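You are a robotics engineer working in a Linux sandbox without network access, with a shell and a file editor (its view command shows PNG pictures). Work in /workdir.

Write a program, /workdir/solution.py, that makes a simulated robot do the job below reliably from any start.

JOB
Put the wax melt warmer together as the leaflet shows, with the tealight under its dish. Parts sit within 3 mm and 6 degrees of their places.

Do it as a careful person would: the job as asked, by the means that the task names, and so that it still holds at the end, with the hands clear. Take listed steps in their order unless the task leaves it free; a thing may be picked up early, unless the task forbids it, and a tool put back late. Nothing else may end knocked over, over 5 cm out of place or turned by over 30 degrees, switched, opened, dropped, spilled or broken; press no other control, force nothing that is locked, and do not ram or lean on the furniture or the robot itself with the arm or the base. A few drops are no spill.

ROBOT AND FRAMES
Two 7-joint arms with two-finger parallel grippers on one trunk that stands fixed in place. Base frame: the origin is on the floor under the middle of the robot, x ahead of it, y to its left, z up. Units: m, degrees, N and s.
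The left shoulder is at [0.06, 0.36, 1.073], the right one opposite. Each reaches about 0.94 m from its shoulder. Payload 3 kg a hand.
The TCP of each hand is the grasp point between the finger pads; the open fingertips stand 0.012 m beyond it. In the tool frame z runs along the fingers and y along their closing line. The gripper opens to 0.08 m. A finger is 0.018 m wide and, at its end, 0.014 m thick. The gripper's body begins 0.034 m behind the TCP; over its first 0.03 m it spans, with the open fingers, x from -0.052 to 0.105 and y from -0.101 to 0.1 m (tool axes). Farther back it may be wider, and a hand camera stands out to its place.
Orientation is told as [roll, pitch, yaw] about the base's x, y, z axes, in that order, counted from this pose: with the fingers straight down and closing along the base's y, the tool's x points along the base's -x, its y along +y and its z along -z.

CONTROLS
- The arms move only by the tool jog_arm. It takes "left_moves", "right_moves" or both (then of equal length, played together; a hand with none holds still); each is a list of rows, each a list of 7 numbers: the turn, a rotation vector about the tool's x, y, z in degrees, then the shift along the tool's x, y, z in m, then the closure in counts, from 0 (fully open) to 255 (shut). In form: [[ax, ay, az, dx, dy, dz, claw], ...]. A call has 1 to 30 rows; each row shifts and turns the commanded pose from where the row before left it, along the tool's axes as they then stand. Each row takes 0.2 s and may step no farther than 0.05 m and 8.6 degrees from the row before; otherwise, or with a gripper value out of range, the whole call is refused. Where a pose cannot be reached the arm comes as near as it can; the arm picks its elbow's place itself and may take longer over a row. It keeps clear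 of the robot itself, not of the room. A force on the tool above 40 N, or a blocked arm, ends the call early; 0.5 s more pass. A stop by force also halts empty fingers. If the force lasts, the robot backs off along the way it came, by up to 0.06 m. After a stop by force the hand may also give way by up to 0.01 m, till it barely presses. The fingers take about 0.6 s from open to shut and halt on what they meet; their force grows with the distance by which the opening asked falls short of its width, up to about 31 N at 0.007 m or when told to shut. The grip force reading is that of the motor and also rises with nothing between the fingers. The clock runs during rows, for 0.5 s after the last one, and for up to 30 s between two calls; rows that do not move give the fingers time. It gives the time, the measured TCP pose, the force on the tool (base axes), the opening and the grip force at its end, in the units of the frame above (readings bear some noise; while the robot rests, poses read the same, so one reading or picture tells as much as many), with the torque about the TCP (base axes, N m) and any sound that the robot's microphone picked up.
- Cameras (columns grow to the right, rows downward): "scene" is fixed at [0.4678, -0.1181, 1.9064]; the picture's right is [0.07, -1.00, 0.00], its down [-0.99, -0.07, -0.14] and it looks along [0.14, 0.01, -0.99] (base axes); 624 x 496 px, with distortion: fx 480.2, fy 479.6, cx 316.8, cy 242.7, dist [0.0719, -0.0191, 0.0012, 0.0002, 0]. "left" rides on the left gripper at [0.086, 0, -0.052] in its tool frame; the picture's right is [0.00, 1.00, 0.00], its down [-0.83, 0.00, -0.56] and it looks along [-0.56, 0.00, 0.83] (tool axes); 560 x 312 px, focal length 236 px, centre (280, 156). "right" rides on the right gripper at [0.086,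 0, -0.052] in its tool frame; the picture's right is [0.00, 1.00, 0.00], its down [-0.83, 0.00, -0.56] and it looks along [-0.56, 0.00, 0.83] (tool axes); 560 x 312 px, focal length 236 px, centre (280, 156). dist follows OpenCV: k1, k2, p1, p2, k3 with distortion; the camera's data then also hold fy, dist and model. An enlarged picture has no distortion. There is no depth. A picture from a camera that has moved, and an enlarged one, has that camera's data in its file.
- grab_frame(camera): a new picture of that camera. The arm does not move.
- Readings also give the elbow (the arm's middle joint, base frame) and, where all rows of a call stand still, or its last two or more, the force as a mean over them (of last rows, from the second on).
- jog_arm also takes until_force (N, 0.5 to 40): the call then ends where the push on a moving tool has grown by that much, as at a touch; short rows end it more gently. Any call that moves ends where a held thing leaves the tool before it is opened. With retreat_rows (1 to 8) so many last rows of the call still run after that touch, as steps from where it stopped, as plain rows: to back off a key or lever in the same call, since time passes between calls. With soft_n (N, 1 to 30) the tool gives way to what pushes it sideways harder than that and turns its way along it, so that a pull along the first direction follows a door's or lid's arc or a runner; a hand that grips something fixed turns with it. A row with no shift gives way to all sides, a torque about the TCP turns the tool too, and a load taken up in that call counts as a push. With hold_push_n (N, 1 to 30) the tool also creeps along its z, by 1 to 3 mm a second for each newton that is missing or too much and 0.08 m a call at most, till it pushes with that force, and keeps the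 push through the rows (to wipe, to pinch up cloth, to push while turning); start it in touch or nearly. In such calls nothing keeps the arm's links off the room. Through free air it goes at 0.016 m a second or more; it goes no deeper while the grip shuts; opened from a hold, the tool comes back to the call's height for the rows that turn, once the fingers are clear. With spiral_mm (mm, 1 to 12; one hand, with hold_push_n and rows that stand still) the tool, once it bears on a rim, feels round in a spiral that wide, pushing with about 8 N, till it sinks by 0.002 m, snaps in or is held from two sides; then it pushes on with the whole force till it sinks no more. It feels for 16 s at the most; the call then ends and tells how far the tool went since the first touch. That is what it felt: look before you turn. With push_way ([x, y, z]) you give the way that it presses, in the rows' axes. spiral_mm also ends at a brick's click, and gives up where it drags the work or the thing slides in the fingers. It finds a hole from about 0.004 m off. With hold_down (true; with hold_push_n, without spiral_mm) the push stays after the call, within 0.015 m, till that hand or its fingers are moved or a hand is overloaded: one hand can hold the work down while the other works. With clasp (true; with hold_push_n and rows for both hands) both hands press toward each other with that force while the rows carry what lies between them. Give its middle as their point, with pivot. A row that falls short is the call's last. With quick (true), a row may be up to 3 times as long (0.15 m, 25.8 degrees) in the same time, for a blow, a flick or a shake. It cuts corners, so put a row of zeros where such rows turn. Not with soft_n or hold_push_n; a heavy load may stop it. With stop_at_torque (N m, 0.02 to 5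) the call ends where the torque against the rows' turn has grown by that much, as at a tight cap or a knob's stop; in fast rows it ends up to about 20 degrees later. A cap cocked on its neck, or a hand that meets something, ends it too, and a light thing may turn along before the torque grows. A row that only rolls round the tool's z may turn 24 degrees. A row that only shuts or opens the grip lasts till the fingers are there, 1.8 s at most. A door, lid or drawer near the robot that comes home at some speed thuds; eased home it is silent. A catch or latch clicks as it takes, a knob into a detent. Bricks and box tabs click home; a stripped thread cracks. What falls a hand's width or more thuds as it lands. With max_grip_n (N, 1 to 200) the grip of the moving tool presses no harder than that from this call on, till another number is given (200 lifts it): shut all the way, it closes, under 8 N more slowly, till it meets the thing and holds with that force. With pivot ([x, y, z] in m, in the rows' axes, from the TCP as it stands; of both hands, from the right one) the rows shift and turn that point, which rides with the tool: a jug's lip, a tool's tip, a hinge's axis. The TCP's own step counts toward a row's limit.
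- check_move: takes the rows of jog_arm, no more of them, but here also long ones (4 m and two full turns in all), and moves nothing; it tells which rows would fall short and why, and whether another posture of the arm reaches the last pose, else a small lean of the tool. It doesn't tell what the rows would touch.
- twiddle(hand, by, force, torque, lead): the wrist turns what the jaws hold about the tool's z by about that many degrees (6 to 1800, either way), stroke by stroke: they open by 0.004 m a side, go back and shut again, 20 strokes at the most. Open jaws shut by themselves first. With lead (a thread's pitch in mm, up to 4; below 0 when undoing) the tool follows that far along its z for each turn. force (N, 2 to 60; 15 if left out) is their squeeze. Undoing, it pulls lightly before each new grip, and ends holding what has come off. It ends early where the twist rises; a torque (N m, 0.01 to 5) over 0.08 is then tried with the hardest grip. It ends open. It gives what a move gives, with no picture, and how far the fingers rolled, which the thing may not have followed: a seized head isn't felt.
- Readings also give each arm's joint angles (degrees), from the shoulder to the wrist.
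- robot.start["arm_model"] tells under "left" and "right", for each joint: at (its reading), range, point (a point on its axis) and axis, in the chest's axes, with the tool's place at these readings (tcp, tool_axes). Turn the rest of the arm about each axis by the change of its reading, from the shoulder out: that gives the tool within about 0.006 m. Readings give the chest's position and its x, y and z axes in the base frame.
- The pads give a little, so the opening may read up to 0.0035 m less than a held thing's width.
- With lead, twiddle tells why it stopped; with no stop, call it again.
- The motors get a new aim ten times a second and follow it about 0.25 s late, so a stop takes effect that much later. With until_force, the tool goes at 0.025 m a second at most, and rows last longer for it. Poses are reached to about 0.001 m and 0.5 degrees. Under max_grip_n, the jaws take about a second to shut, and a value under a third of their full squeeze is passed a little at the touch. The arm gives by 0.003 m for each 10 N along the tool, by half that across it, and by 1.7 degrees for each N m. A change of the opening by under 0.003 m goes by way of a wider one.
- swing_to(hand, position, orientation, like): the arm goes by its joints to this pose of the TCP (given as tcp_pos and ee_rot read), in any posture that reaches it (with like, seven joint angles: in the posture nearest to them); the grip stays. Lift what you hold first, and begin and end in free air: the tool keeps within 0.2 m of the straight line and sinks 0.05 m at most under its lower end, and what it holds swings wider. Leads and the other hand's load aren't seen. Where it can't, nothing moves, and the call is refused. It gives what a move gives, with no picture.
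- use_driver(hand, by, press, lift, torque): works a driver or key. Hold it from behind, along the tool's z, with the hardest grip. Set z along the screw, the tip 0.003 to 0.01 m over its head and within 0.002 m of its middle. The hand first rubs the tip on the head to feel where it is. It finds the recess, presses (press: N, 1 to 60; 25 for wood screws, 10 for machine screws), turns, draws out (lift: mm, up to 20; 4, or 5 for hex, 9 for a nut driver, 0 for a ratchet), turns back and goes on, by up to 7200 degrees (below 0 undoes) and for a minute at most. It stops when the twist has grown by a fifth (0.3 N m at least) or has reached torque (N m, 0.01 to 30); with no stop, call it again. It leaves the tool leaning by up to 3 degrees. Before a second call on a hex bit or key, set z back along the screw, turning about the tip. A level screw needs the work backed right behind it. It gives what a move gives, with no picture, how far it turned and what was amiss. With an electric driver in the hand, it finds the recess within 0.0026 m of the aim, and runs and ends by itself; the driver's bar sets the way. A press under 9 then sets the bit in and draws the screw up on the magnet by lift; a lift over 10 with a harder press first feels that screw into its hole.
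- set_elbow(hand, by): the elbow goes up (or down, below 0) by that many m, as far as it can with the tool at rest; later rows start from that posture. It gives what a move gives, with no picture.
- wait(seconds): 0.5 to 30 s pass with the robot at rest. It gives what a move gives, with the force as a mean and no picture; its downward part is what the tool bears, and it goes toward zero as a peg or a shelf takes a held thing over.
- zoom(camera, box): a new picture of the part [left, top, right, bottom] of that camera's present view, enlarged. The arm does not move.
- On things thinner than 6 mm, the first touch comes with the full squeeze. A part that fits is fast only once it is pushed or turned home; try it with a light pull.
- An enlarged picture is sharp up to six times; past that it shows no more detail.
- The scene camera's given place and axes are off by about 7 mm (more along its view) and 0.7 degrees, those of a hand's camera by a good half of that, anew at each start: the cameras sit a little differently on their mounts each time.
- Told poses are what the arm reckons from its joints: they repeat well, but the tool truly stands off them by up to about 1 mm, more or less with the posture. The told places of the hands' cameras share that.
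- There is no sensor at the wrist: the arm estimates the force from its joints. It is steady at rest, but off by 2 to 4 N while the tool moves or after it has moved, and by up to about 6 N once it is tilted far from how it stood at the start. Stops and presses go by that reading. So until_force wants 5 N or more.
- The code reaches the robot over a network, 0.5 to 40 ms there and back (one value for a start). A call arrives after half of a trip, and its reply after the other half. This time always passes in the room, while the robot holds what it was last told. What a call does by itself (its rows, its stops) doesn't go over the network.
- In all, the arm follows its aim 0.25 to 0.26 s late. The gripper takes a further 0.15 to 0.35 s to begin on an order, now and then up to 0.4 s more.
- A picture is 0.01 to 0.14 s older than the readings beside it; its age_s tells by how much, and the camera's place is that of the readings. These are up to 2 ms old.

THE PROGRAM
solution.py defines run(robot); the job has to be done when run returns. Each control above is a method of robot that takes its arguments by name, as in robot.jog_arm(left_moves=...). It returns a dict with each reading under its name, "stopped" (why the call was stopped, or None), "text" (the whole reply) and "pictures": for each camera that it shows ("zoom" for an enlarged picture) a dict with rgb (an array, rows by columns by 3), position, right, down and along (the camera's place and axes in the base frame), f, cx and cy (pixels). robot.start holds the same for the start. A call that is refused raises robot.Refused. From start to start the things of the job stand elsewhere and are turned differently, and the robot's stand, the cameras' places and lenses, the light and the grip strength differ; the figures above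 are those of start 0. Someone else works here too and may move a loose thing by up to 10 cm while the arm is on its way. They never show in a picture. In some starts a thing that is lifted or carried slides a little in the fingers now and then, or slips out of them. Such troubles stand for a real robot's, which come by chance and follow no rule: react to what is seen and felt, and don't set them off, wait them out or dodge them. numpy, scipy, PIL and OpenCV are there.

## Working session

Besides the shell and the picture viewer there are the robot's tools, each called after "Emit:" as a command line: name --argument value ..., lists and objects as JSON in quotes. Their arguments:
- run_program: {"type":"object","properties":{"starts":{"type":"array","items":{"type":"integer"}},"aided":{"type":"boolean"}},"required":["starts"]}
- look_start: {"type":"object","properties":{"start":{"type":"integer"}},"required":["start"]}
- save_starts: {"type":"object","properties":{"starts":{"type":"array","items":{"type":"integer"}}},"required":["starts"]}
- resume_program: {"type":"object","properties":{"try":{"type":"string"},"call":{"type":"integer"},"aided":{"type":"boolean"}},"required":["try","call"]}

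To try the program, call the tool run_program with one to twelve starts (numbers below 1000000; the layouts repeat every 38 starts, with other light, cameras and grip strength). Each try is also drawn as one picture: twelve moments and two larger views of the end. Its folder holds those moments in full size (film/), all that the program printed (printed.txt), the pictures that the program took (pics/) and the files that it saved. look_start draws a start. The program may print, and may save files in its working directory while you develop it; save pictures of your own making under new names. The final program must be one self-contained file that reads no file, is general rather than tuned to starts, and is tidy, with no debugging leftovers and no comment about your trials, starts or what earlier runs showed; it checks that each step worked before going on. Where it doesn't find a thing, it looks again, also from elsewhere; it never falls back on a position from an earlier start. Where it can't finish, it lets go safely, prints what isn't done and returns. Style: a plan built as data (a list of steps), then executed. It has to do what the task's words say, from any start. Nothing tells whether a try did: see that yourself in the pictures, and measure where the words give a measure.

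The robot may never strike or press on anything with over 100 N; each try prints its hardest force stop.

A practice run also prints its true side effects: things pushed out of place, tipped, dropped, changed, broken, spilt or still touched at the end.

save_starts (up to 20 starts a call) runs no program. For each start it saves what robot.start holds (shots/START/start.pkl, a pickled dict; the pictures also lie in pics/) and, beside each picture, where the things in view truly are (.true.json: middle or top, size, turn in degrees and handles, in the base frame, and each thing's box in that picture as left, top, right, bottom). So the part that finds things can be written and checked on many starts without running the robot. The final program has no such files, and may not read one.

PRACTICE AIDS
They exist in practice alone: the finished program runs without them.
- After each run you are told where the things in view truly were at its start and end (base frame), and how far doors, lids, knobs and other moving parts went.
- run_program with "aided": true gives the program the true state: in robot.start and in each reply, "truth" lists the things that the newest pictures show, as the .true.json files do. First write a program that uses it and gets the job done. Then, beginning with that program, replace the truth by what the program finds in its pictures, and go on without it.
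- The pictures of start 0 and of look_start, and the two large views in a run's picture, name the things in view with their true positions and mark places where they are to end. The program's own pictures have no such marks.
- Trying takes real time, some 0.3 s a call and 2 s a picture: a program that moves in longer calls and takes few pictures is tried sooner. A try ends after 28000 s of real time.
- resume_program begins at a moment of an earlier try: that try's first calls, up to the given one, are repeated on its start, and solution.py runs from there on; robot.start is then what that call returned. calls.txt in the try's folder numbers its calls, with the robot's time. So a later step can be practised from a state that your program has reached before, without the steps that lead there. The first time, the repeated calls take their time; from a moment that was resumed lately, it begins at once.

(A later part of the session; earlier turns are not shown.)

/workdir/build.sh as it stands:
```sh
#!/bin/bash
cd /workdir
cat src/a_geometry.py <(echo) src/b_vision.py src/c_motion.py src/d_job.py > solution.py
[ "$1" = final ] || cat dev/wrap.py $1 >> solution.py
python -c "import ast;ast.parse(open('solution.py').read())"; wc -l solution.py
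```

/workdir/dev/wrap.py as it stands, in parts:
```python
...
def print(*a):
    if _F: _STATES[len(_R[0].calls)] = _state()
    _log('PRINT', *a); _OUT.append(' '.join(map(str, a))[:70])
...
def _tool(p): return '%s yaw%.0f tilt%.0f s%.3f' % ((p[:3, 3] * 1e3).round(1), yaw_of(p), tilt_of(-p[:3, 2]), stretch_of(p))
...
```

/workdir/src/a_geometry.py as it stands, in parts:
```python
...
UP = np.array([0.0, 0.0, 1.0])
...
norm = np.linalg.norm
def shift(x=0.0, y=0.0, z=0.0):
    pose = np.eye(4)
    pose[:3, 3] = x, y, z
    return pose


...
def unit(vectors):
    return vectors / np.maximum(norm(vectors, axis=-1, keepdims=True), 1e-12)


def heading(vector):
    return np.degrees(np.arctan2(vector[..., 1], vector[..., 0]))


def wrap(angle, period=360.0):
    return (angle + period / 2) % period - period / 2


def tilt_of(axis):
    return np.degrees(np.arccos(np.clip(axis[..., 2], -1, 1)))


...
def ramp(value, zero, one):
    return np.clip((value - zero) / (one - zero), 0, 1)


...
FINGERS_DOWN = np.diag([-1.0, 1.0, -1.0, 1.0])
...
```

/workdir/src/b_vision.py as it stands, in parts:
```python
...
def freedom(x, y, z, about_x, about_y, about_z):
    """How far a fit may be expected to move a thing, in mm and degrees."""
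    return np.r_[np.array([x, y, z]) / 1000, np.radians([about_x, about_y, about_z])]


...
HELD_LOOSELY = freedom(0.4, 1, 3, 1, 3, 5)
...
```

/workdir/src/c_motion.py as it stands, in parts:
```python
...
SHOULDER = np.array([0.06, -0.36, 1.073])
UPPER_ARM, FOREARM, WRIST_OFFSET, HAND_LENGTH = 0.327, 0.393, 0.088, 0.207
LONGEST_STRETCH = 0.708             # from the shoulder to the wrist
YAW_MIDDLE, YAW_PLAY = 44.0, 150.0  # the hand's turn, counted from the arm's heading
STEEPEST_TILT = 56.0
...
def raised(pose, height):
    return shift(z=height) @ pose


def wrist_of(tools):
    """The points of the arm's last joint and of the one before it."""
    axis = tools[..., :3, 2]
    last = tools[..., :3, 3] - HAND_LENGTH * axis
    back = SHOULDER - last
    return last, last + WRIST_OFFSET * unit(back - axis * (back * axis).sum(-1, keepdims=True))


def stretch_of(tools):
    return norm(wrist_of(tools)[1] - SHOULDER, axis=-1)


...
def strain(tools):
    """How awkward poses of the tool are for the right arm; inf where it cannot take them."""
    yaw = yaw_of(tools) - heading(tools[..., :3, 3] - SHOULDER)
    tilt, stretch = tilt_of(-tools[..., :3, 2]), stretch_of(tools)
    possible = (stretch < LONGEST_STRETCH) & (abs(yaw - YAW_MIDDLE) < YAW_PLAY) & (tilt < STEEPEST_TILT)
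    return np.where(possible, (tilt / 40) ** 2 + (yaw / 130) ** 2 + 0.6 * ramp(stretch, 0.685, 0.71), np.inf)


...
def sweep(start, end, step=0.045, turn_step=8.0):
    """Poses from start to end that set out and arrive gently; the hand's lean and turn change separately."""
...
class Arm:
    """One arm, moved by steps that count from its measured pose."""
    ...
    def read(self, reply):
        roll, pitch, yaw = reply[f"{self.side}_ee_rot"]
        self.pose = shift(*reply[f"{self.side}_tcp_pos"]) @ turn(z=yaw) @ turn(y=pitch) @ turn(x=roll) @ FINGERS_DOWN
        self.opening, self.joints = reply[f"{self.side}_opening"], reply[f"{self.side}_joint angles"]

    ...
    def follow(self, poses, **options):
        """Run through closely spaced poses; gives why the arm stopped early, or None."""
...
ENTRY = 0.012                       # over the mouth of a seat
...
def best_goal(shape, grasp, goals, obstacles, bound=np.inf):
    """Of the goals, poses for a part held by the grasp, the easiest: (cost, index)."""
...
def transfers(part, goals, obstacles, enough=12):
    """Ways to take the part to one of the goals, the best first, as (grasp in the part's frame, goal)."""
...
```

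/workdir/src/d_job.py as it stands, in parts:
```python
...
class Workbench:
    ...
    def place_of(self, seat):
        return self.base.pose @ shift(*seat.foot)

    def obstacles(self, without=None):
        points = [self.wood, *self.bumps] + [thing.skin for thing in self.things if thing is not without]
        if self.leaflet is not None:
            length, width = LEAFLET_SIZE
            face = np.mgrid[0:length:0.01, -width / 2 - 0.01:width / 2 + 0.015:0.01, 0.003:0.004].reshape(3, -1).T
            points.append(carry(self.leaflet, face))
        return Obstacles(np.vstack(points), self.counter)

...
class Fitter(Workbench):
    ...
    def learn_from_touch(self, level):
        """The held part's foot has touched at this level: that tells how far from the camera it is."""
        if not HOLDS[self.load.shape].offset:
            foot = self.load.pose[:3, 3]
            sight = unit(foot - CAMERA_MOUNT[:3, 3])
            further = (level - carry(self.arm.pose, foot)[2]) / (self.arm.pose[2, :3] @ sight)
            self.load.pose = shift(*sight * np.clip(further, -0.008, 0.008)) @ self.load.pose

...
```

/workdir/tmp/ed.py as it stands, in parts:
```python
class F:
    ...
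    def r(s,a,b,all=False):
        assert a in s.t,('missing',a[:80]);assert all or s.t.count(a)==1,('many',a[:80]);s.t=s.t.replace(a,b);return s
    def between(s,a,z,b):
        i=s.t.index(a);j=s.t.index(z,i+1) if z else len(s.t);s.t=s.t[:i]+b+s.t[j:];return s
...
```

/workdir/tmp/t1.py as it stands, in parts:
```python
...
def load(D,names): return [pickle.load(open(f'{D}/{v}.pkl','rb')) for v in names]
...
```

```bash
cd /workdir && cat dev/wrap.py dev/drop.py tmp/lib.py tmp/ed.py tmp/sum.py tmp/lg; ls runs | tail -30
```

```text
# ======================= development wrapper (not part of the final file) =======================
import builtins, pickle, time, traceback
np.set_printoptions(suppress=True, linewidth=200, precision=1)
_G = {}
_SH = {'warmer base': BASE, 'white tealight': TEALIGHT, 'brass leg': LEG, 'carrier ring': RING, 'melt dish': DISH}
class _Rec:
    def __init__(s, robot):
        s.robot = robot; s.start = robot.start; s.Refused = robot.Refused; s.calls = []; s.t = 0; s.truth = []; s.last = {}; s.r = robot.start
    def __getattr__(s, name):
        def call(**k):
            try: r = getattr(s.robot, name)(**k)
            except s.Refused as e:
                s.calls.append((name, k, str(e))); _log('REFUSED', name, e); raise
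            q = dict(r)
            if q.get('pictures'): q['pictures'] = {c: {a: b for a, b in p.items() if a != 'rgb'} for c, p in q['pictures'].items()}
            s.calls.append((name, k, q)); s.t = r.get('t', s.t)
            if 'right_tcp_pos' in r: s.r = r
            if 'right_finger_force' in r and _F and _F[0].load and r['right_finger_force'] < 5: _log('  LOOSE', r['right_finger_force'], r['right_opening'])
            if r.get('stopped'): _log('  stopped:', r['stopped'][:90], r['right_tcp_pos'], r['right_ft_force'])
            for l in r['text'].split('\n'):
                if 'sound' in l or 'short' in l: _log('  text:', l[:200])
            if name in ('grab_frame', 'zoom') and r.get('truth'):
                s.truth = r['truth']
                for t in s.truth:
                    if t['name'] == 'brass leg': continue
                    o = s.last.get(t['name']); s.last[t['name']] = t
                    if o and norm(np.subtract(o['centre'], t['centre'])) > .0035 and not (_F and (_F[0].load and _F[0].load.shape is _SH.get(t['name']) or any(q.shape is _SH.get(t['name']) for q in _F[0].seated))):
                        _log('  TRUTH MOVED', t['name'], o['centre'], o['yaw'], '->', t['centre'], t['yaw'], t['tilt'])
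            return r
        return call
_R = []; _F = []; _L = []; _OUT = []
def _log(*a):
    _L.append('%3d %6.1f ' % (len(_R[0].calls), _R[0].t) + ' '.join(map(str, a)))
_STATES = {}
def _state():
    F = _F[0]; T = lambda t: t and (t.shape.name, t.pose)
    return dict(base=T(F.base), seated=[(s.foot, T(t)) for s, t in F.seated.items()], loose=[T(t) for t in F.loose], load=T(F.load), pose=F.arm.pose, opening=F.arm.opening, **{k: getattr(F, k, None) for k in ('wood', 'leaflet', 'patch', 'bumps')})
def print(*a):
    if _F: _STATES[len(_R[0].calls)] = _state()
    _log('PRINT', *a); _OUT.append(' '.join(map(str, a))[:70])
def _cmp(th):
    T = [t for t in _R[0].truth if _SH.get(t['name']) is th.shape]
    m = th.middle + th.axis * (.00275 if th.shape is TEALIGHT else 0)
    s = '%s@%s t%.1f' % (th.shape.name.split()[-1], (m * 1e3).round().astype(int), tilt_of(th.axis))
    if not T: return s
    t = min(T, key=lambda t: norm(t['centre'] - m))
    return s + '/%s e%s' % (t['tilt'], (m - t['centre']) * 1e3) + (' y%.1f' % wrap(heading(th.pose[:3, 0]) - t['yaw'] - 90, 120) if th.shape.holes else '')
_S = []
_agreement = agreement
def agreement(things, *a, **k):
    v = _agreement(things, *a, **k); _S.append('%s%.2f' % (things[0].shape.name.split()[-1][0], v)); return v
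def _hook(cls, name, after):
    f = getattr(cls, name, None)
    if f is None: return
    def g(s, *a, **k):
        if isinstance(s, Workbench): _F[:] = [s]
        t0 = time.process_time(); n = len(_S); r = None
        try:
            r = f(s, *a, **k); return r
        finally:
            try: _log(name, '(%.1fs)' % (time.process_time() - t0), after(s, r, *a), '|', ' '.join(_S[n:][-14:]))
            except Exception as e: _log(name, 'log error', repr(e))
            del _S[n:]
    setattr(cls, name, g)
def _inhand(s, th, first=False):
    T = [t for t in _R[0].truth if _SH.get(t['name']) is th.shape]
    if not T: return ''
    t = min(T, key=lambda t: norm(t['centre'] - s.arm.pose[:3, 3])); v = np.r_[carry(inv(s.arm.pose), t['centre']) * 1e3, wrap(t['yaw'] - yaw_of(s.arm.pose))]
    if first: _G['v'] = v; return ''
    return ' TRUE slid %s' % (v - _G['v'])
def _tool(p): return '%s yaw%.0f tilt%.0f s%.3f' % ((p[:3, 3] * 1e3).round(1), yaw_of(p), tilt_of(-p[:3, 2]), stretch_of(p))
_hook(Workbench, 'survey', lambda s, r, *a: '; '.join(map(_cmp, s.things)))
_hook(Workbench, 'calibrate', lambda s, r, *a: '[%.2f %.2f %.2f] [%.3f %.3f %.3f] %s' % (*s.camera.offset[:3] * 1e3, *np.degrees(s.camera.offset[3:]), _cmp(s.base)))
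_hook(Workbench, 'inspect', lambda s, r, *a: '; '.join(map(_cmp, s.warmer)))
_sits = Workbench.sits
def _s(s, part, seat):
    r = _sits(s, part, seat)
    if not r: _log('  not sitting', _cmp(part))
    return r
Workbench.sits = _s
_hook(Workbench, 'examine', lambda s, r, p, *a: _cmp(p))
_hook(Fitter, 'choose', lambda s, r, p, *a: r and _tool(p.pose @ r[0]) + ' -> ' + _tool(r[1] @ r[0]))
_hook(Fitter, 'pick', lambda s, r, p, g: '%s off%s open %s' % (_cmp(p), (s.arm.pose - p.pose @ g)[:3, 3] * 1e3, s.arm.opening) + _inhand(s, p, True))
_ml = Fitter.measure_load
def _m(s, *a):
    b = s.load.pose; m = s.load.middle; r = _ml(s, *a); s._d = 'slid %s %s' % ((s.load.middle - m) * 1e3, ''); return r
Fitter.measure_load = _m
_hook(Fitter, 'measure_load', lambda s, r, *a: s.load and _cmp(Thing(s.load.shape, s.arm.pose @ s.load.pose)) + ' ' + s.__dict__.pop('_d', '') + _inhand(s, s.load))
_hook(Fitter, 'put_in', lambda s, r, *a: _cmp(s.base))
_hook(Fitter, 'stopover', lambda s, r, *a: bool(r))
_hook(Arm, 'swing_home', lambda s, r, *a: s.joints)
_hook(Workbench, 'follow_warmer', lambda s, r, *a: '')
_hook(Fitter, 'put_down', lambda s, r, *a: '')
_hook(Arm, 'lower', lambda s, r, *a: _tool(s.pose) + (' foot %s' % (carry(inv(_F[0].base.pose) @ s.pose, _F[0].load.pose[:3, 3]) * 1e3) if _F[0].load else ''))
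_run = run
def run(robot, save=True):
    _R[:] = [_Rec(robot)]; _F[:] = []; _L[:] = []; _OUT[:] = []
    try: _run(_R[0])
    except Exception:
        _log(traceback.format_exc()); _OUT.append('CRASH ' + traceback.format_exc()[-200:])
    if save:
        pickle.dump(_STATES, open('states.pkl', 'wb')); _STATES.clear()
        open('log.txt', 'w').write('\n'.join(_L) + '\n')
        pickle.dump(({k: v for k, v in robot.start.items() if k != 'pictures'}, _R[0].calls), open('calls.pkl', 'wb'))
        builtins.print(' | '.join(_OUT).replace('Setback: the ', '')[:130] or 'ok')

# practice only: let parts fall in mid-carry
_follow = Arm.follow; _DROP = {}
def _f(s, poses, **o):
    F = _F and _F[0]
    if F and F.load and s.side == 'right' and norm((poses[-1] - s.pose)[:2, 3]) > 0.05:
        key = id(F)
        if key not in _DROP:
            g = np.random.default_rng(int(abs(_R[0].start['right_tcp_pos'][0] + _R[0].start['pictures']['right']['f']) * 1e4))
            _DROP[key] = (g, set(_WHICH(g)))
        g, todo = _DROP[key]
        if len(F.seated) in todo:
            todo.remove(len(F.seated)); k = int(g.uniform(0.0, 0.7) * len(poses))
            rows = s.rows(poses)[:k + 2] + [[0.0] * 7 for _ in range(3)]
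            for row in rows[k:]: row[6] = int(255 * (1 - (HOLDS[F.load.shape].width + 0.008) / FULL_OPENING))
            s.robot.jog_arm(right_moves=rows[-30:]); _log('INJECT drop', F.load.shape.name, k, len(poses))
            s.read(s.robot.jog_arm(right_moves=[[0.0] * 6 + [255]]))
            return 'dropped'
    return _follow(s, poses, **o)
Arm.follow = _f
_WHICH = lambda g: [int(g.integers(1, 4))]
import glob,sys,os,json
from PIL import Image
exec(compile(open('/workdir/solution.py').read() if '_Rec' in open('/workdir/solution.py').read() else open('/workdir/solution.py').read()+open('/workdir/dev/wrap.py').read(),'solution.py','exec'));P=builtins.print
SH=_SH
class Run:
    def __init__(s,D):
        s.D=D=D if '/' in D else 'runs/'+D;s.start,s.calls=pickle.load(open(D+'/calls.pkl','rb'))
        files=sorted(f for f in glob.glob(D+'/pics/*.png') if not os.path.basename(f).startswith('000'))
        s.idx=[i+1 for i,c in enumerate(s.calls) if c[0] in('grab_frame','zoom')];s.files=dict(zip(s.idx,files))
        s.cam=Camera();s.log=open(D+'/log.txt').read().split('\n');s.view(s.idx[0])
        for l in s.log:
            if ' calibrate ' in l:
                v=[float(x) for p in l.split('[')[1:3] for x in p.split(']')[0].split()];s.cam.offset=freedom(*v)
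    def pic(s,n):
        p=dict(list(s.calls[n-1][2]['pictures'].values())[0]);p['rgb']=np.array(Image.open(s.files[n]).convert('RGB'));return p
    def reading(s,n): return next(c[2] for c in s.calls[:n][::-1] if 'right_opening' in c[2])
    def view(s,n,held=None): return View(s.pic(n),s.cam,s.reading(n)['right_opening'],held)
    def views(s,a,b): return [s.view(n) for n in s.idx if a<=n<=b]
    def before(s,n,k): return [i for i in s.idx if i<=n][-k:]
    def truth(s,ns):
        T={}
        for n in ns:
            for t in s.calls[n-1][2].get('truth') or []: T[t['name'],tuple(np.round(t['centre'],2))]=t
        return list(T.values())
    def events(s,w): return [(int(l.split()[0]),l) for l in s.log if len(l.split())>2 and l.split()[2]==w]
    def surveys(s):
        out=[];cur=[]
        for n in s.idx+[None]:
            if n and s.calls[n-1][0]=='grab_frame' and s.reading(n)['right_tcp_pos'][2]>1.12: cur.append(n)
            else:
                if len(cur)>=3: out.append(cur)
                cur=[]
        return out
def mk(t): return Thing(SH[t['name']],shift(*t['centre'][:2],t['foot_top_z'][0])@turn(z=t['yaw']+90))
def overlay(v,things,size=400,edges=None,covers=(),pad=1.2):
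    E=edges if edges is not None else [e for t in things for e in outline(t,v)]
    r=match_edges(v,E,.0015,covers,things and things[0]);uv=v.project(r[:,:3])
    al=v.project(np.vstack([e[0] for e in E])).clip(0,[560,312]);c=(al.min(0)+al.max(0))/2;k=size/(np.ptp(al,axis=0).max()*pad)
    M=np.array([[k,0,size/2-k*c[0]],[0,k,size/2-k*c[1]]]);im=cv2.warpAffine((255*((v.rgb-6).clip(0,255)/255)**.7).astype('u1'),M,(size,size),flags=cv2.INTER_CUBIC)
    for (u,w),m,s in zip(uv,r[:,6],r[:,7]):
        col=(255,0,255) if np.isnan(m) else (0,255,0) if abs(m)<max(.0005,.5*s) else (255,0,0) if m>0 else (0,80,255)
        cv2.circle(im,(int(16*(k*u+M[0,2])),int(16*(k*w+M[1,2]))),20,col,-1,cv2.LINE_AA,4)
    return im
def rgb(v): return (v.rgb-6).clip(0,255).astype('u1')
def tone(v,*n): return np.dstack([(v.tones[k]*255).astype('u1') for k in (n*3)[:3]])
def sheet(ims,n,f='tmp/a.png'):
    ims=list(ims)
    while len(ims)%n: ims.append(0*ims[0])
    Image.fromarray(np.vstack([np.hstack(ims[i:i+n]) for i in range(0,len(ims),n)])).save(f)
class Replay:
    class Refused(Exception): pass
    def __init__(s,r): s.r=r;s.start=r.start;s.n=0
    def __getattr__(s,name):
        def call(**k):
            c=s.r.calls[s.n];s.n+=1
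            assert c[0]==name,('diverged',s.n,c[0],name)
            if isinstance(c[2],str): raise s.Refused(c[2])
            q=dict(c[2])
            if s.n in s.r.files: q['pictures']={list(q['pictures'])[0]:s.r.pic(s.n)}
            return q
        return call
def replay(D):
    run(Replay(Run(D)),False);return _L
def state(D,n):
    S=pickle.load(open('runs/%s/states.pkl'%D,'rb'))[n];N={s.name:s for s in SH.values()};T=lambda t:t and Thing(N[t[0]],t[1])
    class Rb: start=pickle.load(open('runs/%s/calls.pkl'%D,'rb'))[0]
    F=Fitter(Rb);F.base=T(S['base']);F.seated={Seat(T(t).shape,f):T(t) for f,t in S['seated']};F.loose=[T(t) for t in S['loose']];F.load=T(S['load'])
    F.arm.pose=S['pose'];F.arm.opening=S['opening'];F.arm.reaches=lambda c:True
    for k in('wood','leaflet','patch','bumps'):setattr(F,k,S[k])
    class Rc: calls=[];t=0;truth=[]
    _R[:]=[Rc];return F
def plot(F,extra=(),k=700):
    im=np.full((int(.6*k),int(.8*k),3),255,'u1');px=lambda p:(int((.15-p[1])*k),int((1.05-p[0])*k))
    for p in F.obstacles().points: cv2.circle(im,px(p),0,(0,0,0))
    for t in F.things:
        if t.shape is LEG: cv2.circle(im,px(carry(t.pose,UP*.1)),3,(255,0,0),-1)
    for p in extra: cv2.circle(im,px(p),2,(0,0,255),-1)
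    return im
class F:
    def __init__(s,n): s.n='/workdir/'+n;s.t=open(s.n).read()
    def r(s,a,b,all=False):
        assert a in s.t,('missing',a[:80]);assert all or s.t.count(a)==1,('many',a[:80]);s.t=s.t.replace(a,b);return s
    def between(s,a,z,b):
        i=s.t.index(a);j=s.t.index(z,i+1) if z else len(s.t);s.t=s.t[:i]+b+s.t[j:];return s
    def __enter__(s): return s
    def __exit__(s,e,*k):
        if e is None: open(s.n,'w').write(s.t)
A,B,C,D,W='src/a_geometry.py','src/b_vision.py','src/c_motion.py','src/d_job.py','dev/wrap.py'
import sys,glob,re
for D in sorted(sum((glob.glob('/workdir/runs/%s_*'%p) for p in sys.argv[1:]),[])):
    try: L=open(D+'/log.txt').read().split('\n')
    except: continue
    out=[];lows={}
    for l in L:
        w=l.split()
        if len(w)<3: continue
        if w[2]=='pick': cur=w[4].split('@')[0];k=(w[0],cur);slid=0
        if w[2]=='lower' and 'foot' in l: lows.setdefault(k,[]).append(re.findall(r'(-?[\d.]+) *\] \|',l)[0])
        if 'MOVED' in l: out.append(w[0]+' moved '+w[5])
        if w[2]=='follow_warmer': out.append(w[0]+' follow')
        if w[2]=='text:': out.append(w[0]+' '+' '.join(w[3:])[:40])
        if w[2]=='stopped:' and 'as much' not in l and 'left the' not in l: out.append(w[0]+' '+' '.join(w[8:])[:50])
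        if w[2]=='PRINT': out.append(w[0]+' '+' '.join(w[4:]).replace('the ','').replace('brass ','').replace('carrier ','').replace('melt ','').replace('warmer ','').replace(' out of fingers','')[:45]) if 'left the tool' not in l and 'dropped' not in l and not('Not done' in l and 'done:' in out[-1]) else 0
        if 'Traceback' in l: out.append('CRASH')
        m=re.search(r'TRUE slid \[(.*?)\]',l)
        if m and w[2]=='measure_load':
            v=[float(x) for x in m.group(1).split()];d=sum(x*x for x in v[:3])**.5
            if d>slid+4: out.append('%s SLID %s %.0f'%(w[0],cur,d));slid=d
    out+=['%s %s lowers %s'%(*k,','.join(v)) for k,v in lows.items() if len(v)>1]
    print(D.split('/')[-1],L[-2].split()[1],'; '.join(out)[:600])
#!/bin/bash
# lg run pattern [width]
grep -E "$2" /workdir/runs/$1/log.txt | grep -v "changed by as much" | sed -E 's/ \([0-9.]+s\)//; s/\[ +/[/g; s/  +/ /g' | cut -c1-${3:-200}
016_start12
017_start12
018_start101
018_start102
018_start103
018_start104
018_start105
018_start106
018_start2
018_start9
019_start107
019_start108
019_start109
019_start110
019_start111
019_start112
019_start113
019_start114
019_start115
019_start116
019_start117
019_start118
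020_start109
020_start119
020_start120
020_start121
020_start122
020_start123
020_start124
020_start125
```

```bash
cd /workdir && ./build.sh && tmp/lg 020_start121 "INJECT|PRINT|choose|stopped|pick|stopover" 210 | sed -n 1,40p; for r in 109 119 123; do echo == $r; tmp/lg 020_start$r "INJECT|PRINT|choose|stopover|examine|put_down" 190 | awk '/INJECT/{f=1} f' | head -32; done
```

```text
1590 solution.py
 38 61.1 choose [574.5 -494.7 930. ] yaw-21 tilt1 s0.448 -> [655.7 -296.6 945.4] yaw-0 tilt0 s0.517 | 
 43 68.2 pick tealight@[574 -495 922] t1.0/0 e[12.4 -68.8 0.7] off[-0. -0.7 40.3] open 0.052 | t0.00
 43 68.2 PRINT Setback: the tealight is no longer where it was
 88 144.4 choose [562.3 -426.2 930. ] yaw-3 tilt1 s0.423 -> [655.7 -296.6 945.4] yaw13 tilt0 s0.517 | 
 99 158.1 pick tealight@[562 -426 922] t1.3/0 e[-0.1 0. 0.7] off[-0.6 0.2 -0.4] open 0.0371 | t1.00 t0.79
127 194.7 choose [571.4 -113.8 988. ] yaw54 tilt0 s0.494 -> [703. -313.2 990.4] yaw3 tilt0 s0.570 | 
139 210.4 pick leg@[571 -114 964] t0.2/0 e[0.2 0.2 -0. ] off[0.1 0.4 0.6] open 0.0093 | l0.92 l1.00
167 253.1 choose [557.1 -66. 987.9] yaw60 tilt0 s0.504 -> [618. -329.3 990.5] yaw1 tilt0 s0.487 | 
178 267.6 pick leg@[557 -66 964] t0.1/0 e[-0.2 -0.1 -0.1] off[-0.1 0.5 0.1] open 0.0093 | l0.95 l0.98
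205 309.2 choose [542.8 -18. 988. ] yaw29 tilt0 s0.518 -> [646.8 -247.4 990.2] yaw7 tilt0 s0.524 | 
218 323.9 pick leg@[543 -18 964] t0.2/0 e[-0.5 0.1 -0. ] off[-0.3 -0.2 -0.4] open 0.0093 | l0.87 l0.91
222 331.0 INJECT drop brass leg 9 22
223 332.1 PRINT Setback: dropped
224 333.1 PRINT Setback: the brass leg has slipped out of the fingers
269 409.4 choose None | 
270 409.4 choose [636.1 -194.6 923.6] yaw-72 tilt6 s0.514 -> [587.3 -193. 924.1] yaw30 tilt6 s0.448 | 
270 409.4 stopover True | 
281 428.2 pick leg@[629 -174 915] t90.0/90 e[0.5 -0.5 -0.2] off[-0.3 -0.1 0.1] open 0.0087 | l0.95 l0.89
298 456.6 choose [587.4 -191.8 925.9] yaw30 tilt34 s0.597 -> [636.2 -244.2 987.4] yaw-17 tilt56 s0.379 | 
308 469.8 pick leg@[569 -202 915] t89.8/90 e[0.4 0.8 -0.2] off[-0.1 0.2 -0.4] open 0.0088 | l1.00 l1.00
315 489.9 stopped: stopped in row 6 (right hand): the force on the tool passed its limit at 40 N (the reading [0.635, -0.2439, 0.9918] [0.5, -2.0, 1.2]
315 489.9 PRINT Setback: stopped in row 6 (right hand): the force on the tool passed its limit at 40 N (the readings are from after the stop); the commanded pose is now the measured one
358 567.9 choose [570.9 -535.4 926.3] yaw-90 tilt42 s0.518 -> [636.5 -243.5 988.9] yaw-21 tilt48 s0.393 | 
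371 583.5 pick leg@[571 -514 915] t89.9/90 e[-0. -0.5 0.3] off[-0.1 1.1 0.5] open 0.0088 | l0.97 l1.00
400 631.8 choose [707.5 -44.7 933. ] yaw19 tilt0 s0.635 -> [654.5 -249.9 1011.3] yaw2 tilt0 s0.537 | 
413 646.4 pick ring@[722 -89 928] t0.2/0 e[-0.7 -0.2 0.1] y0.0 off[0.4 0.3 3.2] open 0.0302 | r0.80 r0.73
448 701.0 choose [690.9 -499.7 943.6] yaw-17 tilt0 s0.565 -> [655.5 -335.3 1027.4] yaw-0 tilt0 s0.533 | 
461 714.6 pick dish@[702 -463 926] t0.5/0 e[0.3 0.2 0.1] off[-0.1 -0.1 -0.1] open 0.0041 | d0.91 d0.91
== 109
183 261.6 INJECT drop brass leg 4 15
184 262.7 PRINT Setback: dropped
185 263.8 put_down | 
185 263.8 PRINT Setback: the brass leg has slipped out of the fingers
229 339.6 examine leg@[628 -184 914] t90.0/90 e[0.8 0. -1. ] | l1.00 l1.00 l1.00 l0.66 l0.66 l0.72 l0.69 l0.77 l0.55 l0.84 l1.00 l1.00 l1.00
229 339.6 choose None | 
230 339.6 choose [629. -178.3 924.2] yaw78 tilt18 s0.482 -> [630.4 -361.1 924.7] yaw1 tilt18 s0.423 | 
230 339.6 stopover True | 
237 352.5 PRINT Setback: the fingers met something on their way to the brass leg
279 423.6 examine leg@[627 -184 915] t89.8/90 e[0.4 -0.1 -0.5] | l1.00 l1.00 l1.00 l0.64 l0.66 l0.72 l0.60 l0.77 l0.55 l0.84 l1.00 l1.00 l1.00
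279 423.6 choose None | 
280 423.6 choose [631.8 -164.1 923.8] yaw78 tilt10 s0.501 -> [645. -361.3 924.1] yaw0 tilt10 s0.464 | 
280 423.6 stopover True | 
308 469.9 examine leg@[626 -362 914] t90.2/90 e[0.3 -0.3 -1. ] | l0.97 l0.97 l0.97 l0.69 l0.63 l0.75 l0.63 l0.71 l0.56 l0.80 l0.97 l0.95 l1.00
309 469.9 choose [605.3 -362.3 924.9] yaw180 tilt34 s0.357 -> [643.7 -230.7 986.8] yaw24 tilt56 s0.381 | 
323 493.0 PRINT Setback: the brass leg cannot be set down as it is held
333 517.0 put_down | 
363 571.0 examine leg@[586 -1 914] t89.9/90 e[0.9 -0.3 -0.8] | l0.79 l0.68 l0.79 l0.68 l0.62 l0.77 l0.63 l1.00 l0.55 l1.00 l1.00 l1.00 l1.00
364 571.0 choose [596.2 17. 925.2] yaw61 tilt34 s0.689 -> [643.5 -229.6 986.5] yaw20 tilt56 s0.380 | 
377 587.8 PRINT Setback: the brass leg cannot be set down as it is held
385 610.7 put_down | 
430 690.8 examine leg@[603 -335 914] t90.0/90 e[0.2 0. -0.8] | l0.80 l0.70 l0.81 l0.70 l0.63 l0.72 l0.60 l1.00 l0.55 l1.00 l1.00 l1.00 l1.00
430 690.8 choose None | 
430 690.8 choose None | 
430 690.8 choose None | 
430 690.8 choose None | 
430 690.8 choose None | 
430 690.8 choose None | 
430 690.8 choose None | 
430 690.8 choose None | 
430 690.8 choose None | 
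430 690.8 choose None | 
== 119
173 250.0 INJECT drop brass leg 14 22
174 251.1 PRINT Setback: dropped
175 252.1 put_down | 
175 252.1 PRINT Setback: the brass leg has slipped out of the fingers
220 333.1 examine leg@[638 -219 936] t90.2/90 e[-0.2 -0.2 -1.3] | l0.71 l0.66 l0.81 l0.55 l0.81 l0.98 l0.83 l0.98 l0.73 l0.79 l0.98 l0.98 l0.98
220 333.1 choose None | 
220 333.1 choose None | 
220 333.1 choose None | 
220 333.1 choose None | 
220 333.1 choose None | 
220 333.1 choose None | 
220 333.1 choose None | 
220 333.1 choose None | 
220 333.1 choose None | 
220 333.1 stopover False | 
220 333.1 PRINT Setback: the hand cannot get at the brass leg
260 417.9 examine leg@[638 -219 936] t89.8/90 e[-0.3 -0.2 -1.1] | l0.72 l0.57 l0.75 l0.50 l0.79 l0.98 l0.98 l0.93 l0.72 l0.82 l0.98 l0.99 l0.96
260 417.9 choose None | 
260 417.9 choose None | 
260 417.9 choose None | 
260 417.9 choose None | 
260 417.9 choose None | 
260 417.9 choose None | 
260 417.9 choose None | 
260 417.9 choose None | 
260 417.9 choose None | 
260 417.9 choose None | 
260 417.9 choose None | 
260 417.9 choose None | 
260 417.9 stopover False | 
260 417.9 PRINT Setback: the hand cannot get at the brass leg
303 523.7 examine leg@[638 -219 936] t90.0/90 e[-0.1 -0. -1.4] | l0.70 l0.74 l0.80 l0.53 l0.80 l0.98 l0.85 l0.98 l0.63 l0.72 l0.99 l0.99 l0.98
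== 123
 93 135.2 INJECT drop brass leg 11 17
 94 136.4 PRINT Setback: dropped
 95 137.4 put_down | 
 95 137.4 PRINT Setback: the brass leg has slipped out of the fingers
140 217.9 examine leg@[907 -282 914] t90.0/90 e[-0.1 0.4 -1.1] | l0.69 l0.61 l0.72 l0.52 l0.84 l1.00 l1.00 l1.00 l0.70 l0.67 l1.00 l1.00 l1.00
140 217.9 choose None | 
140 217.9 choose None | 
140 217.9 choose None | 
140 217.9 choose None | 
140 217.9 choose None | 
140 217.9 choose None | 
140 217.9 choose None | 
140 217.9 choose None | 
140 217.9 choose None | 
140 217.9 choose None | 
140 217.9 choose None | 
140 217.9 stopover False | 
146 234.4 examine leg@[704 -98 963] t0.2/0 e[0.2 0.3 -0.8] | l1.00 l1.00 l1.00 l0.75 l1.00 l0.55 l0.56 l0.60 l0.69 l0.59 l1.00 l1.00 l1.00
147 234.4 choose [703.6 -98.2 987.1] yaw34 tilt16 s0.562 -> [874.8 -230.7 989.7] yaw16 tilt16 s0.690 | 
185 289.2 examine leg@[907 -282 914] t90.1/90 e[-0.3 0.2 -0.8] | l0.75 l0.69 l0.80 l0.57 l0.80 l1.00 l1.00 l1.00 l0.66 l1.00 l1.00 l1.00 l1.00
185 289.2 choose None | 
185 289.2 choose None | 
185 289.2 choose None | 
185 289.2 choose None | 
185 289.2 choose None | 
185 289.2 choose None | 
185 289.2 choose None | 
185 289.2 choose None | 
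185 289.2 choose None | 
185 289.2 choose None | 
185 289.2 choose None | 
185 289.2 stopover False | 
```

```bash
cd /workdir && cat > tmp/x.py <<'EOF'
from lib import *
def joints_of(tools):
    last, wrist = wrist_of(tools)
    along = unit(SHOULDER - wrist)
    stretch = np.minimum(norm(SHOULDER - wrist,axis=-1,keepdims=True), LONGEST_STRETCH)
    bend = np.arccos((FOREARM ** 2 + stretch ** 2 - UPPER_ARM ** 2) / (2 * FOREARM * stretch))
    forearm = along * np.cos(bend) + unit(UP - along * along[...,2:]) * np.sin(bend)
    axis=tools[...,:3,2]
    j6=np.degrees(np.arccos(-(forearm*axis).sum(-1)))
    loc=(forearm[...,None,:]@tools[...,:3,:3])[...,0,:]
    return j6, heading(loc)
s,calls=pickle.load(open('runs/020_start121/calls.pkl','rb'))
class Rb: start=s
a=Arm(Rb,'right')
for n in list(range(299,318))+list(range(359,385)):
    c=calls[n-1]
    if isinstance(c[2],str) or 'right_tcp_pos' not in c[2] or c[0]!='jog_arm': continue
    a.read(c[2]);P(n,'%.0f'%c[2]['t'],len(c[1]['right_moves']),_tool(a.pose),np.round(a.joints).astype(int),np.round(joints_of(a.pose)),c[2]['right_ft_force'])
P(calls[314][2]['text'][:500]); P(np.round(calls[314][1]['right_moves'],4).tolist())
EOF
cd /workdir && PYTHONPATH=tmp python tmp/x.py
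```

```text
Traceback (most recent call last):
  File "/workdir/tmp/x.py", line 1, in <module>
    from lib import *
  File "/workdir/tmp/lib.py", line 3, in <module>
    exec(compile(open('/workdir/solution.py').read() if '_Rec' in open('/workdir/solution.py').read() else open('/workdir/solution.py').read()+open('/workdir/dev/wrap.py').read(),'solution.py','exec'));P=builtins.print
    ~~~~^^^^^^^^^^^^^^^^^^^^^^^^^^^^^^^^^^^^^^^^^^^^^^^^^^^^^^^^^^^^^^^^^^^^^^^^^^^^^^^^^^^^^^^^^^^^^^^^^^^^^^^^^^^^^^^^^^^^^^^^^^^^^^^^^^^^^^^^^^^^^^^^^^^^^^^^^^^^^^^^^^^^^^^^^^^^^^^^^^^^^^^^^^^^^^^^^
  File "solution.py", line 14, in <module>
    import cv2
ModuleNotFoundError: No module named 'cv2'
```

```bash
cd /workdir && python tmp/x.py
```

```text
Traceback (most recent call last):
  File "/workdir/tmp/x.py", line 18, in <module>
    a.read(c[2]);P(n,'%.0f'%c[2]['t'],len(c[1]['right_moves']),_tool(a.pose),np.round(a.joints).astype(int),np.round(joints_of(a.pose)),c[2]['right_ft_force'])
                                                               ^^^^^
NameError: name '_tool' is not defined. Did you mean: 'bool'?
```

```bash
cd /workdir && echo "TL=_tool" >> tmp/lib.py && sed -i 's/_tool(/TL(/' tmp/x.py && python tmp/x.py
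```

```text
299 461 15 [ 587.3 -191.9  965.6] yaw30 tilt34 s0.604 [  2  30  22  92 -14  94  -2] [105.   9.] [1.4, -2.1, 0.9]
300 463 1 [ 587.1 -192.   965.6] yaw30 tilt34 s0.604 [  2  30  22  92 -14  94  -2] [105.   9.] [1.4, -2.5, 0.0]
301 463 1 [ 587.2 -192.   966.1] yaw30 tilt34 s0.603 [  2  30  22  93 -14  94  -2] [104.   9.] [2.1, -2.2, 1.2]
304 467 8 [ 587.3 -191.5  925.3] yaw30 tilt34 s0.597 [  2  33  21  94 -15  89  -2] [100.   9.] [0.8, -2.3, -1.3]
307 469 1 [ 587.4 -191.4  925.5] yaw30 tilt34 s0.598 [  2  33  21  94 -15  89  -2] [100.   9.] [1.7, -2.4, -1.2]
309 474 15 [ 586.9 -192.2 1045.7] yaw30 tilt34 s0.623 [  2  26  22  87 -12 103  -4] [114.  10.] [1.1, -2.4, -2.8]
312 482 29 [ 636.6 -244.  1039.5] yaw-17 tilt56 s0.381 [  -3    0   15  132 -101   24  118] [  28. -123.] [0.0, -1.3, 1.7]
315 490 6 [ 635.  -243.9  991.8] yaw-16 tilt53 s0.383 [ -43    9   57  133 -105   32  118] [  30. -125.] [0.5, -2.0, 1.2]
317 494 8 [ 635.8 -243.7 1049.8] yaw-16 tilt53 s0.387 [-45  -2  56 133 -90  23 107] [  30. -109.] [1.4, -1.1, 1.2]
359 572 14 [ 571.8 -535.   966.5] yaw-90 tilt42 s0.523 [-16  19 -16 111  41  80  40] [ 86. -45.] [-0.6, -1.9, 1.9]
360 574 1 [ 571.7 -534.9  966.5] yaw-90 tilt42 s0.523 [-16  19 -16 111  41  80  40] [ 86. -45.] [0.1, -1.6, 1.3]
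361 574 1 [ 570.9 -535.8  965.5] yaw-90 tilt42 s0.521 [-16  19 -16 112  40  80  40] [ 86. -45.] [-0.7, -1.7, 1.2]
364 576 2 [ 570.8 -535.7  966.9] yaw-90 tilt42 s0.522 [-16  19 -16 112  40  80  40] [ 86. -45.] [0.7, -1.2, 1.4]
365 577 2 [ 570.7 -537.1  965.6] yaw-90 tilt42 s0.522 [-16  19 -16 112  40  80  40] [ 86. -45.] [-0.3, -1.9, 3.1]
366 578 2 [ 570.7 -536.   966.4] yaw-90 tilt42 s0.522 [-16  19 -16 112  40  80  40] [ 86. -45.] [-0.8, -1.0, 1.2]
367 580 8 [ 570.9 -534.9  926.7] yaw-90 tilt42 s0.517 [-16  22 -15 112  42  76  37] [ 82. -43.] [-0.6, -3.8, 1.2]
370 582 1 [ 570.8 -535.   926.8] yaw-91 tilt42 s0.516 [-16  22 -15 113  42  76  37] [ 82. -43.] [0.1, -3.1, 2.1]
372 588 16 [ 570.7 -535.  1054.9] yaw-90 tilt42 s0.539 [-16  12 -16 108  38  88  47] [ 95. -51.] [-0.6, -2.1, 1.3]
375 597 30 [ 635.9 -243.4 1052.4] yaw-21 tilt48 s0.398 [  4  -1   7 132 -77  24 100] [ 30. -98.] [0.8, -1.0, 1.5]
376 598 2 [ 636.  -243.5 1040.5] yaw-21 tilt48 s0.396 [  4   0   7 132 -80  24 102] [  29. -101.] [0.2, -0.7, 1.0]
379 601 6 [ 635.7 -243.2 1008.1] yaw-20 tilt48 s0.391 [  4   3   7 132 -88  23 110] [  27. -110.] [0.8, -2.2, 1.0]
380 602 2 [ 634.7 -243.2 1008.8] yaw-20 tilt48 s0.390 [  4   3   7 132 -88  23 110] [  27. -110.] [0.2, -1.8, 0.1]
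381 603 2 [ 635.8 -243.1 1009.2] yaw-20 tilt48 s0.391 [  4   3   7 132 -88  22 110] [  27. -110.] [0.4, -2.7, 1.4]
382 606 14 [ 635.5 -243.5  988.1] yaw-20 tilt48 s0.389 [  4   6   7 132 -94  23 116] [  27. -118.] [-0.3, -1.0, 2.5]
384 608 1 [ 635.6 -243.5  988.1] yaw-20 tilt48 s0.390 [  4   6   7 132 -94  23 116] [  27. -118.] [-0.4, -0.6, 1.0]
t: 489.9
left_tcp_pos: [0.3597, 0.3599, 1.2698]
left_ee_rot: [0.0, 0.0, 0.0]
left_ft_force: [0.3, 0.7, -1.5]
left_ft_torque: [-0.13, -0.04, -0.01]
left_opening: 0.08
left_finger_force: 0.0
left_joint angles: [20.3, -45.9, -11.9, 128.5, -8.5, 96.7, 11.0]
left_elbow: [-0.0941, 0.435, 1.3511]
right_tcp_pos: [0.635, -0.2439, 0.9918]
right_ee_rot: [-4.9, -53.2, -13.2]
right_ft_force: [0.5, -2.0, 1.2]
right_ft_torque: [0.38, 0.11, 0.2]
right_opening: 0.0088
right_finger_force: 28.2
right_joint angles:
[[0.0509, -0.022, 0.0391, 0.0019, -0.0, 0.0013, 255.0], [0.1271, -0.0553, 0.0977, 0.0049, -0.0, 0.0031, 255.0], [0.1649, -0.0726, 0.127, 0.0063, -0.0001, 0.0041, 255.0], [0.1646, -0.0733, 0.127, 0.0063, -0.0001, 0.0041, 255.0], [0.1264, -0.0569, 0.0977, 0.0049, -0.0, 0.0031, 255.0], [0.0505, -0.0229, 0.0391, 0.0019, -0.0, 0.0012, 255.0]]
```

```bash
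cd /workdir && cat > tmp/e.py <<'EOF'
from ed import *
with F(C) as f:
    f.r("STEEPEST_TILT = 56.0\n","STEEPEST_TILT = 68.0\nLEAST_BEND = 24.0                   # of the wrist\nRESERVE = 6.0                       # degrees by which a plan keeps off these limits\n")
    f.r('''def yaw_of(tools):''','''def forearm_of(wrists):
    """The direction from the wrist to the elbow, which stays up."""
    along = unit(SHOULDER - wrists)
    stretch = np.clip(norm(SHOULDER - wrists, axis=-1, keepdims=True), 0.1, LONGEST_STRETCH)
    angle = np.arccos((FOREARM ** 2 + stretch ** 2 - UPPER_ARM ** 2) / (2 * FOREARM * stretch))
    return along * np.cos(angle) + unit(UP - along * along[..., 2:]) * np.sin(angle)


def yaw_of(tools):''')
    f.between("def strain(tools):","def within_reach",'''def strain(tools, reserve=RESERVE):
    """How awkward poses of the tool are for the right arm; inf where it cannot take them."""
    yaw = yaw_of(tools) - heading(tools[..., :3, 3] - SHOULDER)
    tilt, stretch = tilt_of(-tools[..., :3, 2]), stretch_of(tools)
    forearm = (forearm_of(wrist_of(tools)[1])[..., None, :] @ tools[..., :3, :3])[..., 0, :]
    bend, roll = tilt_of(-forearm), yaw + wrap(heading(forearm) - yaw)
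    spare = np.min([YAW_PLAY - abs(yaw - YAW_MIDDLE), YAW_PLAY - abs(roll - YAW_MIDDLE),
                    STEEPEST_TILT - tilt, bend - LEAST_BEND], 0)
    cost = (tilt / 40) ** 2 + (roll / 130) ** 2 + ramp(bend, 55, 30) + 0.6 * ramp(stretch, 0.685, 0.71)
    return np.where((stretch < LONGEST_STRETCH) & (spare > reserve), cost, np.inf)


''')
    f.r("44.0, 150.0","44.0, 156.0")
    f.between("        along = unit(SHOULDER - wrist)\n","        across = 0.05","        forearm = forearm_of(wrist)\n")
    f.r("def best_goal(shape, grasp, goals, obstacles, bound=np.inf):","def best_goal(shape, grasp, goals, obstacles, bound=np.inf, reserve=RESERVE):")
    f.r("costs = strain(tools) / 2 + strain(raised(tools, hold.depth + ENTRY)) / 2","costs = (strain(tools, reserve) + strain(raised(tools, hold.depth + ENTRY), reserve)) / 2")
    f.r("(0.071, 0.060, 0.045, 0.030)","(0.071, 0.060, 0.045, 0.030, 0.080, 0.012)")
    f.r('''as (grasp in the part's frame, goal)."""''','''as (cost, grasp in the part's frame, goal)."""''')
    f.r("return [way[1:] for way in sorted(found, key=lambda way: way[0])[:enough]]","return sorted(found, key=lambda way: way[0])[:enough]")
    f.r("ways += [(raised(part.pose, -slide), HELD_LOOSELY, 0.04) for slide in np.arange(0, 0.4 * part.shape.height, 0.007)]",
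        "for slide in np.arange(0, 0.4 * part.shape.height, 0.007):\n        ways += [(raised(part.pose, -slide), HELD_LOWER, 0.05), (raised(part.pose, -slide), HELD_LOOSELY, 0.12)]")
with F(B) as f:
    f.r("HELD_LOOSELY =","HELD_LOWER = freedom(0.3, 1, 3, 0.7, 0.7, 5)\nHELD_LOOSELY =")
with F(D) as f:
    f.r("for grasp, goal in transfers(","for _, grasp, goal in transfers(")
    f.r("goals, self.obstacles())\n        if index is None","goals, self.obstacles(), reserve=0.0)\n        if index is None")
    f.between("    def learn_from_touch","    def aim","")
    f.r("            self.learn_from_touch(self.place_of(seat)[2, 3] + hold.depth)\n","")
    f.r("left.follow(sweep(left.pose, shift(0.36, 0.36, 1.27) @ FINGERS_DOWN))","left.follow(sweep(left.pose, LEFT_PARKED, 0.03))")
with F(C) as f:
    f.r("HOME_JOINTS = [8.0, -25.0, 0.0, 120.0, 0.0, 85.0, 8.0]\n","HOME_JOINTS = [8.0, -25.0, 0.0, 120.0, 0.0, 85.0, 8.0]\nLEFT_PARKED = shift(0.44, 0.42, 1.25) @ FINGERS_DOWN\n")
EOF
python tmp/e.py && ./build.sh && cat tmp/inhand.py tmp/plan.py; grep -h -B2 -A6 "spiral" dev/e*.py | head -40
```

```text
1595 solution.py
from lib import *
def toolof(r,n):
    a=Arm.__new__(Arm);a.side='right';a.read(r.reading(n));return a.pose
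def cases(pats,names=('ring','dish')):
  for D in sorted(sum((glob.glob('runs/'+p) for p in pats),[])):
    r=Run(D)
    for name in names:
        sh=RING if name=='ring' else DISH
        picks=[n for n,l in r.events('pick') if name+'@' in l and float(l.split('open ')[1].split()[0])<HOLDS[sh].width+.003]
        if not picks: continue
        n=picks[0];ex=[m for m,l in r.events('examine') if m<n][-1];ns=r.before(ex,2)
        tr=lambda m:[t for t in r.calls[m-1][2]['truth'] if SH.get(t['name']) is sh][0]
        p=mk(tr(ns[-1]));fit([p],[r.view(m) for m in ns],ANY_WAY)
        pics=[m for m in r.idx if ex<m<=n]
        fit([p],[r.view(pics[0])],SLIDING)
        load=inv(toolof(r,n))@p.pose
        low=[m for m,l in r.events('lower') if m>n]
        ms=[m for m,l in r.events('measure_load') if n<m<(low[0] if low else 0) and m in r.idx]
        if ms: yield D,r,sh,load,ms[-1],tr(ms[-1]),p.middle-tr(ns[-1])['centre'],pics
if __name__=='__main__':
  for D,r,sh,load,m,t,e0,pics in cases(['010_*','018_*']):
    tool=toolof(r,m);out=[]
    grip=shift(*carry(tool,UP*PAD_MIDDLE))@turn(z=heading(tool[:3,1])-90)
    for play,frame in ((None,None),(IN_HAND,tool),(freedom(.3,1,.3,1,1,5),grip),(freedom(.3,1,2,3,3,5),grip)):
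        h=Thing(sh,tool@load);v=r.view(m,h)
        s=fit([h],[v],play,WIDE,frame) if frame is not None else agreement([h],[v])
        e=(h.middle-t['centre']-e0)@grip[:3,:3]*1e3
        out.append('%.2f [%4.1f %4.1f %4.1f]%s t%.1f'%(s,*e,' y%4.1f'%wrap(heading(h.pose[:3,0])-t['yaw']-90,120) if sh is RING else '      ',tilt_of(h.axis)))
    P(D[5:].replace('_start','/').ljust(8),sh.name[0],'T%2.0f'%tilt_of(-tool[:3,2]),t['tilt'],' | '.join(out))
# offline feasibility of the planner on the true layouts
import json,glob,sys
exec(open('solution.py').read());print=builtins.print
class Rob:
    start=pickle.load(open('shots/0/start.pkl','rb'));Refused=KeyError
    def check_move(s,**k): return {'text':''}
def layout(i):
    T={}
    for f in glob.glob(f'shots/{i}/pics/*.true.json'):
        for t in json.load(open(f))['things']: T[t['name'],tuple(t['centre'])]=t
    _R[:]=[_Rec(Rob())];F=Fitter(_R[0]);W=[np.empty((0,3))]
    for t in T.values():
        P=shift(*t['centre'][:2],t['foot_top_z'][0])@turn(z=t['yaw']+90)
        if t['name']=='warmer base':F.base=Thing(BASE,P)
        elif t['name'] in _SH:F.loose.append(Thing(_SH[t['name']],P))
        elif t['name']=='leaflet':F.leaflet=shift(*t['centre'][:2],.91)@turn(z=t['yaw']+90)@shift(-.0965)@turn(y=-62)
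        elif t['name']=='leg rack':W.append(carry(P,np.mgrid[-.03:.031:.003,-.075:.076:.003,.006:.027:.01].reshape(3,-1).T))
        elif t['name']=='ring rest':
            g=np.mgrid[-.048:.049:.003,-.07:.071:.003,.006:.015:.008].reshape(3,-1).T;W.append(carry(P,g[(abs(g[:,0])>.037)|(abs(g[:,1])<.006)]))
    F.wood=np.vstack(W);return F
if __name__=='__main__':
  for i in range(38):
    F=layout(i);out=[]
    if F.base is None: print(i,'no base');continue
    for st in PLAN:
        sh=st.seats[0].shape;parts=sorted((p for p in F.loose if p.shape is sh),key=lambda p:norm(p.middle-F.base.middle))
        if not parts: out.append('-');continue
        seat=max((s for s in st.seats if s not in F.seated),key=lambda s:norm(F.place_of(s)[:3,3]-parts[-1].middle));p=parts[0]
        t0=time.time();w=F.choose(p,F.goals(seat));t1=time.time();F.loose.remove(p)
        if w:
            a,b=p.pose@w[0],raised(w[1]@w[0],HOLDS[sh].depth+ENTRY);r=F.obstacles().route(a,b,[HOLDS[sh].width],Thing(sh,inv(w[0])))
            out.append('%s y%d/%d t%d/%d z%d %.1f+%.1fs'%(sh.name[-3:],yaw_of(a),yaw_of(b),round(tilt_of(-a[:3,2])),round(tilt_of(-b[:3,2])),1e3*max((q@inv(w[0]))[2,3] for q in r[1])-910,t1-t0,time.time()-t1))
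        else: out.append(sh.name+' NONE')
        F.seated[seat]=Thing(sh,F.place_of(seat))
    print(i,'L' if F.leaflet is not None else '-','|'.join(out))
```

```bash
cd /workdir && grep -l spiral runs/*/calls.txt | head; cat > tmp/x.py <<'EOF'
import pickle,glob
for f in sorted(glob.glob('runs/01[2-7]*/calls.pkl')):
    s,calls=pickle.load(open(f,'rb'))
    for i,c in enumerate(calls):
        if 'spiral_mm' in c[1]: print(f,i,{k:(len(v) if 'moves' in k else v) for k,v in c[1].items()},c[2] if isinstance(c[2],str) else (c[2]['stopped'],c[2]['right_tcp_pos'],c[2]['text'][-200:]))
EOF
python tmp/x.py | head -12
```

```text
(no output)
```

```bash
cd /workdir && ls runs | head -40 | tr '\n' ' '; ls runs/017_start12 runs/016_start12; tail -25 runs/017_start12/calls.txt | cut -c1-220; head -c 2500 runs/017_start12/printed.txt; grep -rl spiral tmp dev | head
```

```text
003_start2 004_start2 005_start2 006_start2 007_start0 007_start1 007_start10 007_start12 007_start24 007_start27 007_start28 007_start3 007_start36 007_start4 007_start6 007_start9 008_start0 008_start9 009_start0 009_start2 009_start24 009_start9 010_start0 010_start10 010_start12 010_start2 010_start24 010_start9 011_start9 012_start2 013_start2 014_start12 015_start12 016_start12 017_start12 018_start101 018_start102 018_start103 018_start104 018_start105 runs/016_start12:
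calls.txt
film
film.png
pics
printed.txt
solution.py

runs/017_start12:
calls.txt
film
film.png
pics
printed.txt
solution.py
113 165.8 s zoom
114 167.3 s check_move
115 170.7 s jog_arm
116 172.2 s jog_arm
117 172.9 s jog_arm
118 173.9 s wait
119 173.9 s grab_frame
120 174.9 s jog_arm
121 175.8 s jog_arm
122 176.7 s jog_arm
123 178.8 s jog_arm
124 179.8 s wait
125 179.8 s grab_frame
126 181.0 s jog_arm
127 182.0 s wait
128 187.6 s jog_arm
129 188.6 s wait
130 188.6 s grab_frame
131 189.9 s jog_arm
132 190.8 s jog_arm
133 191.7 s jog_arm
134 193.7 s jog_arm
135 194.7 s wait
136 197.4 s jog_arm
137 197.4 s grab_frame
197.4 [0.5833, -0.2424, 0.9944] [0.8, 0.1, 10.7] [-0.6, 0.0, 3.1] stopped in row 11 (right hand): the force on the tool changed by as much as was asked; the commanded pose now lies on the row's line, as far along as the tool got [([0.632, -0.251, 0.921], 0), ([0.583, -0.242, 0.966], 1), ([0.648, -0.298, 0.966], 0)]
tmp/x.py
```

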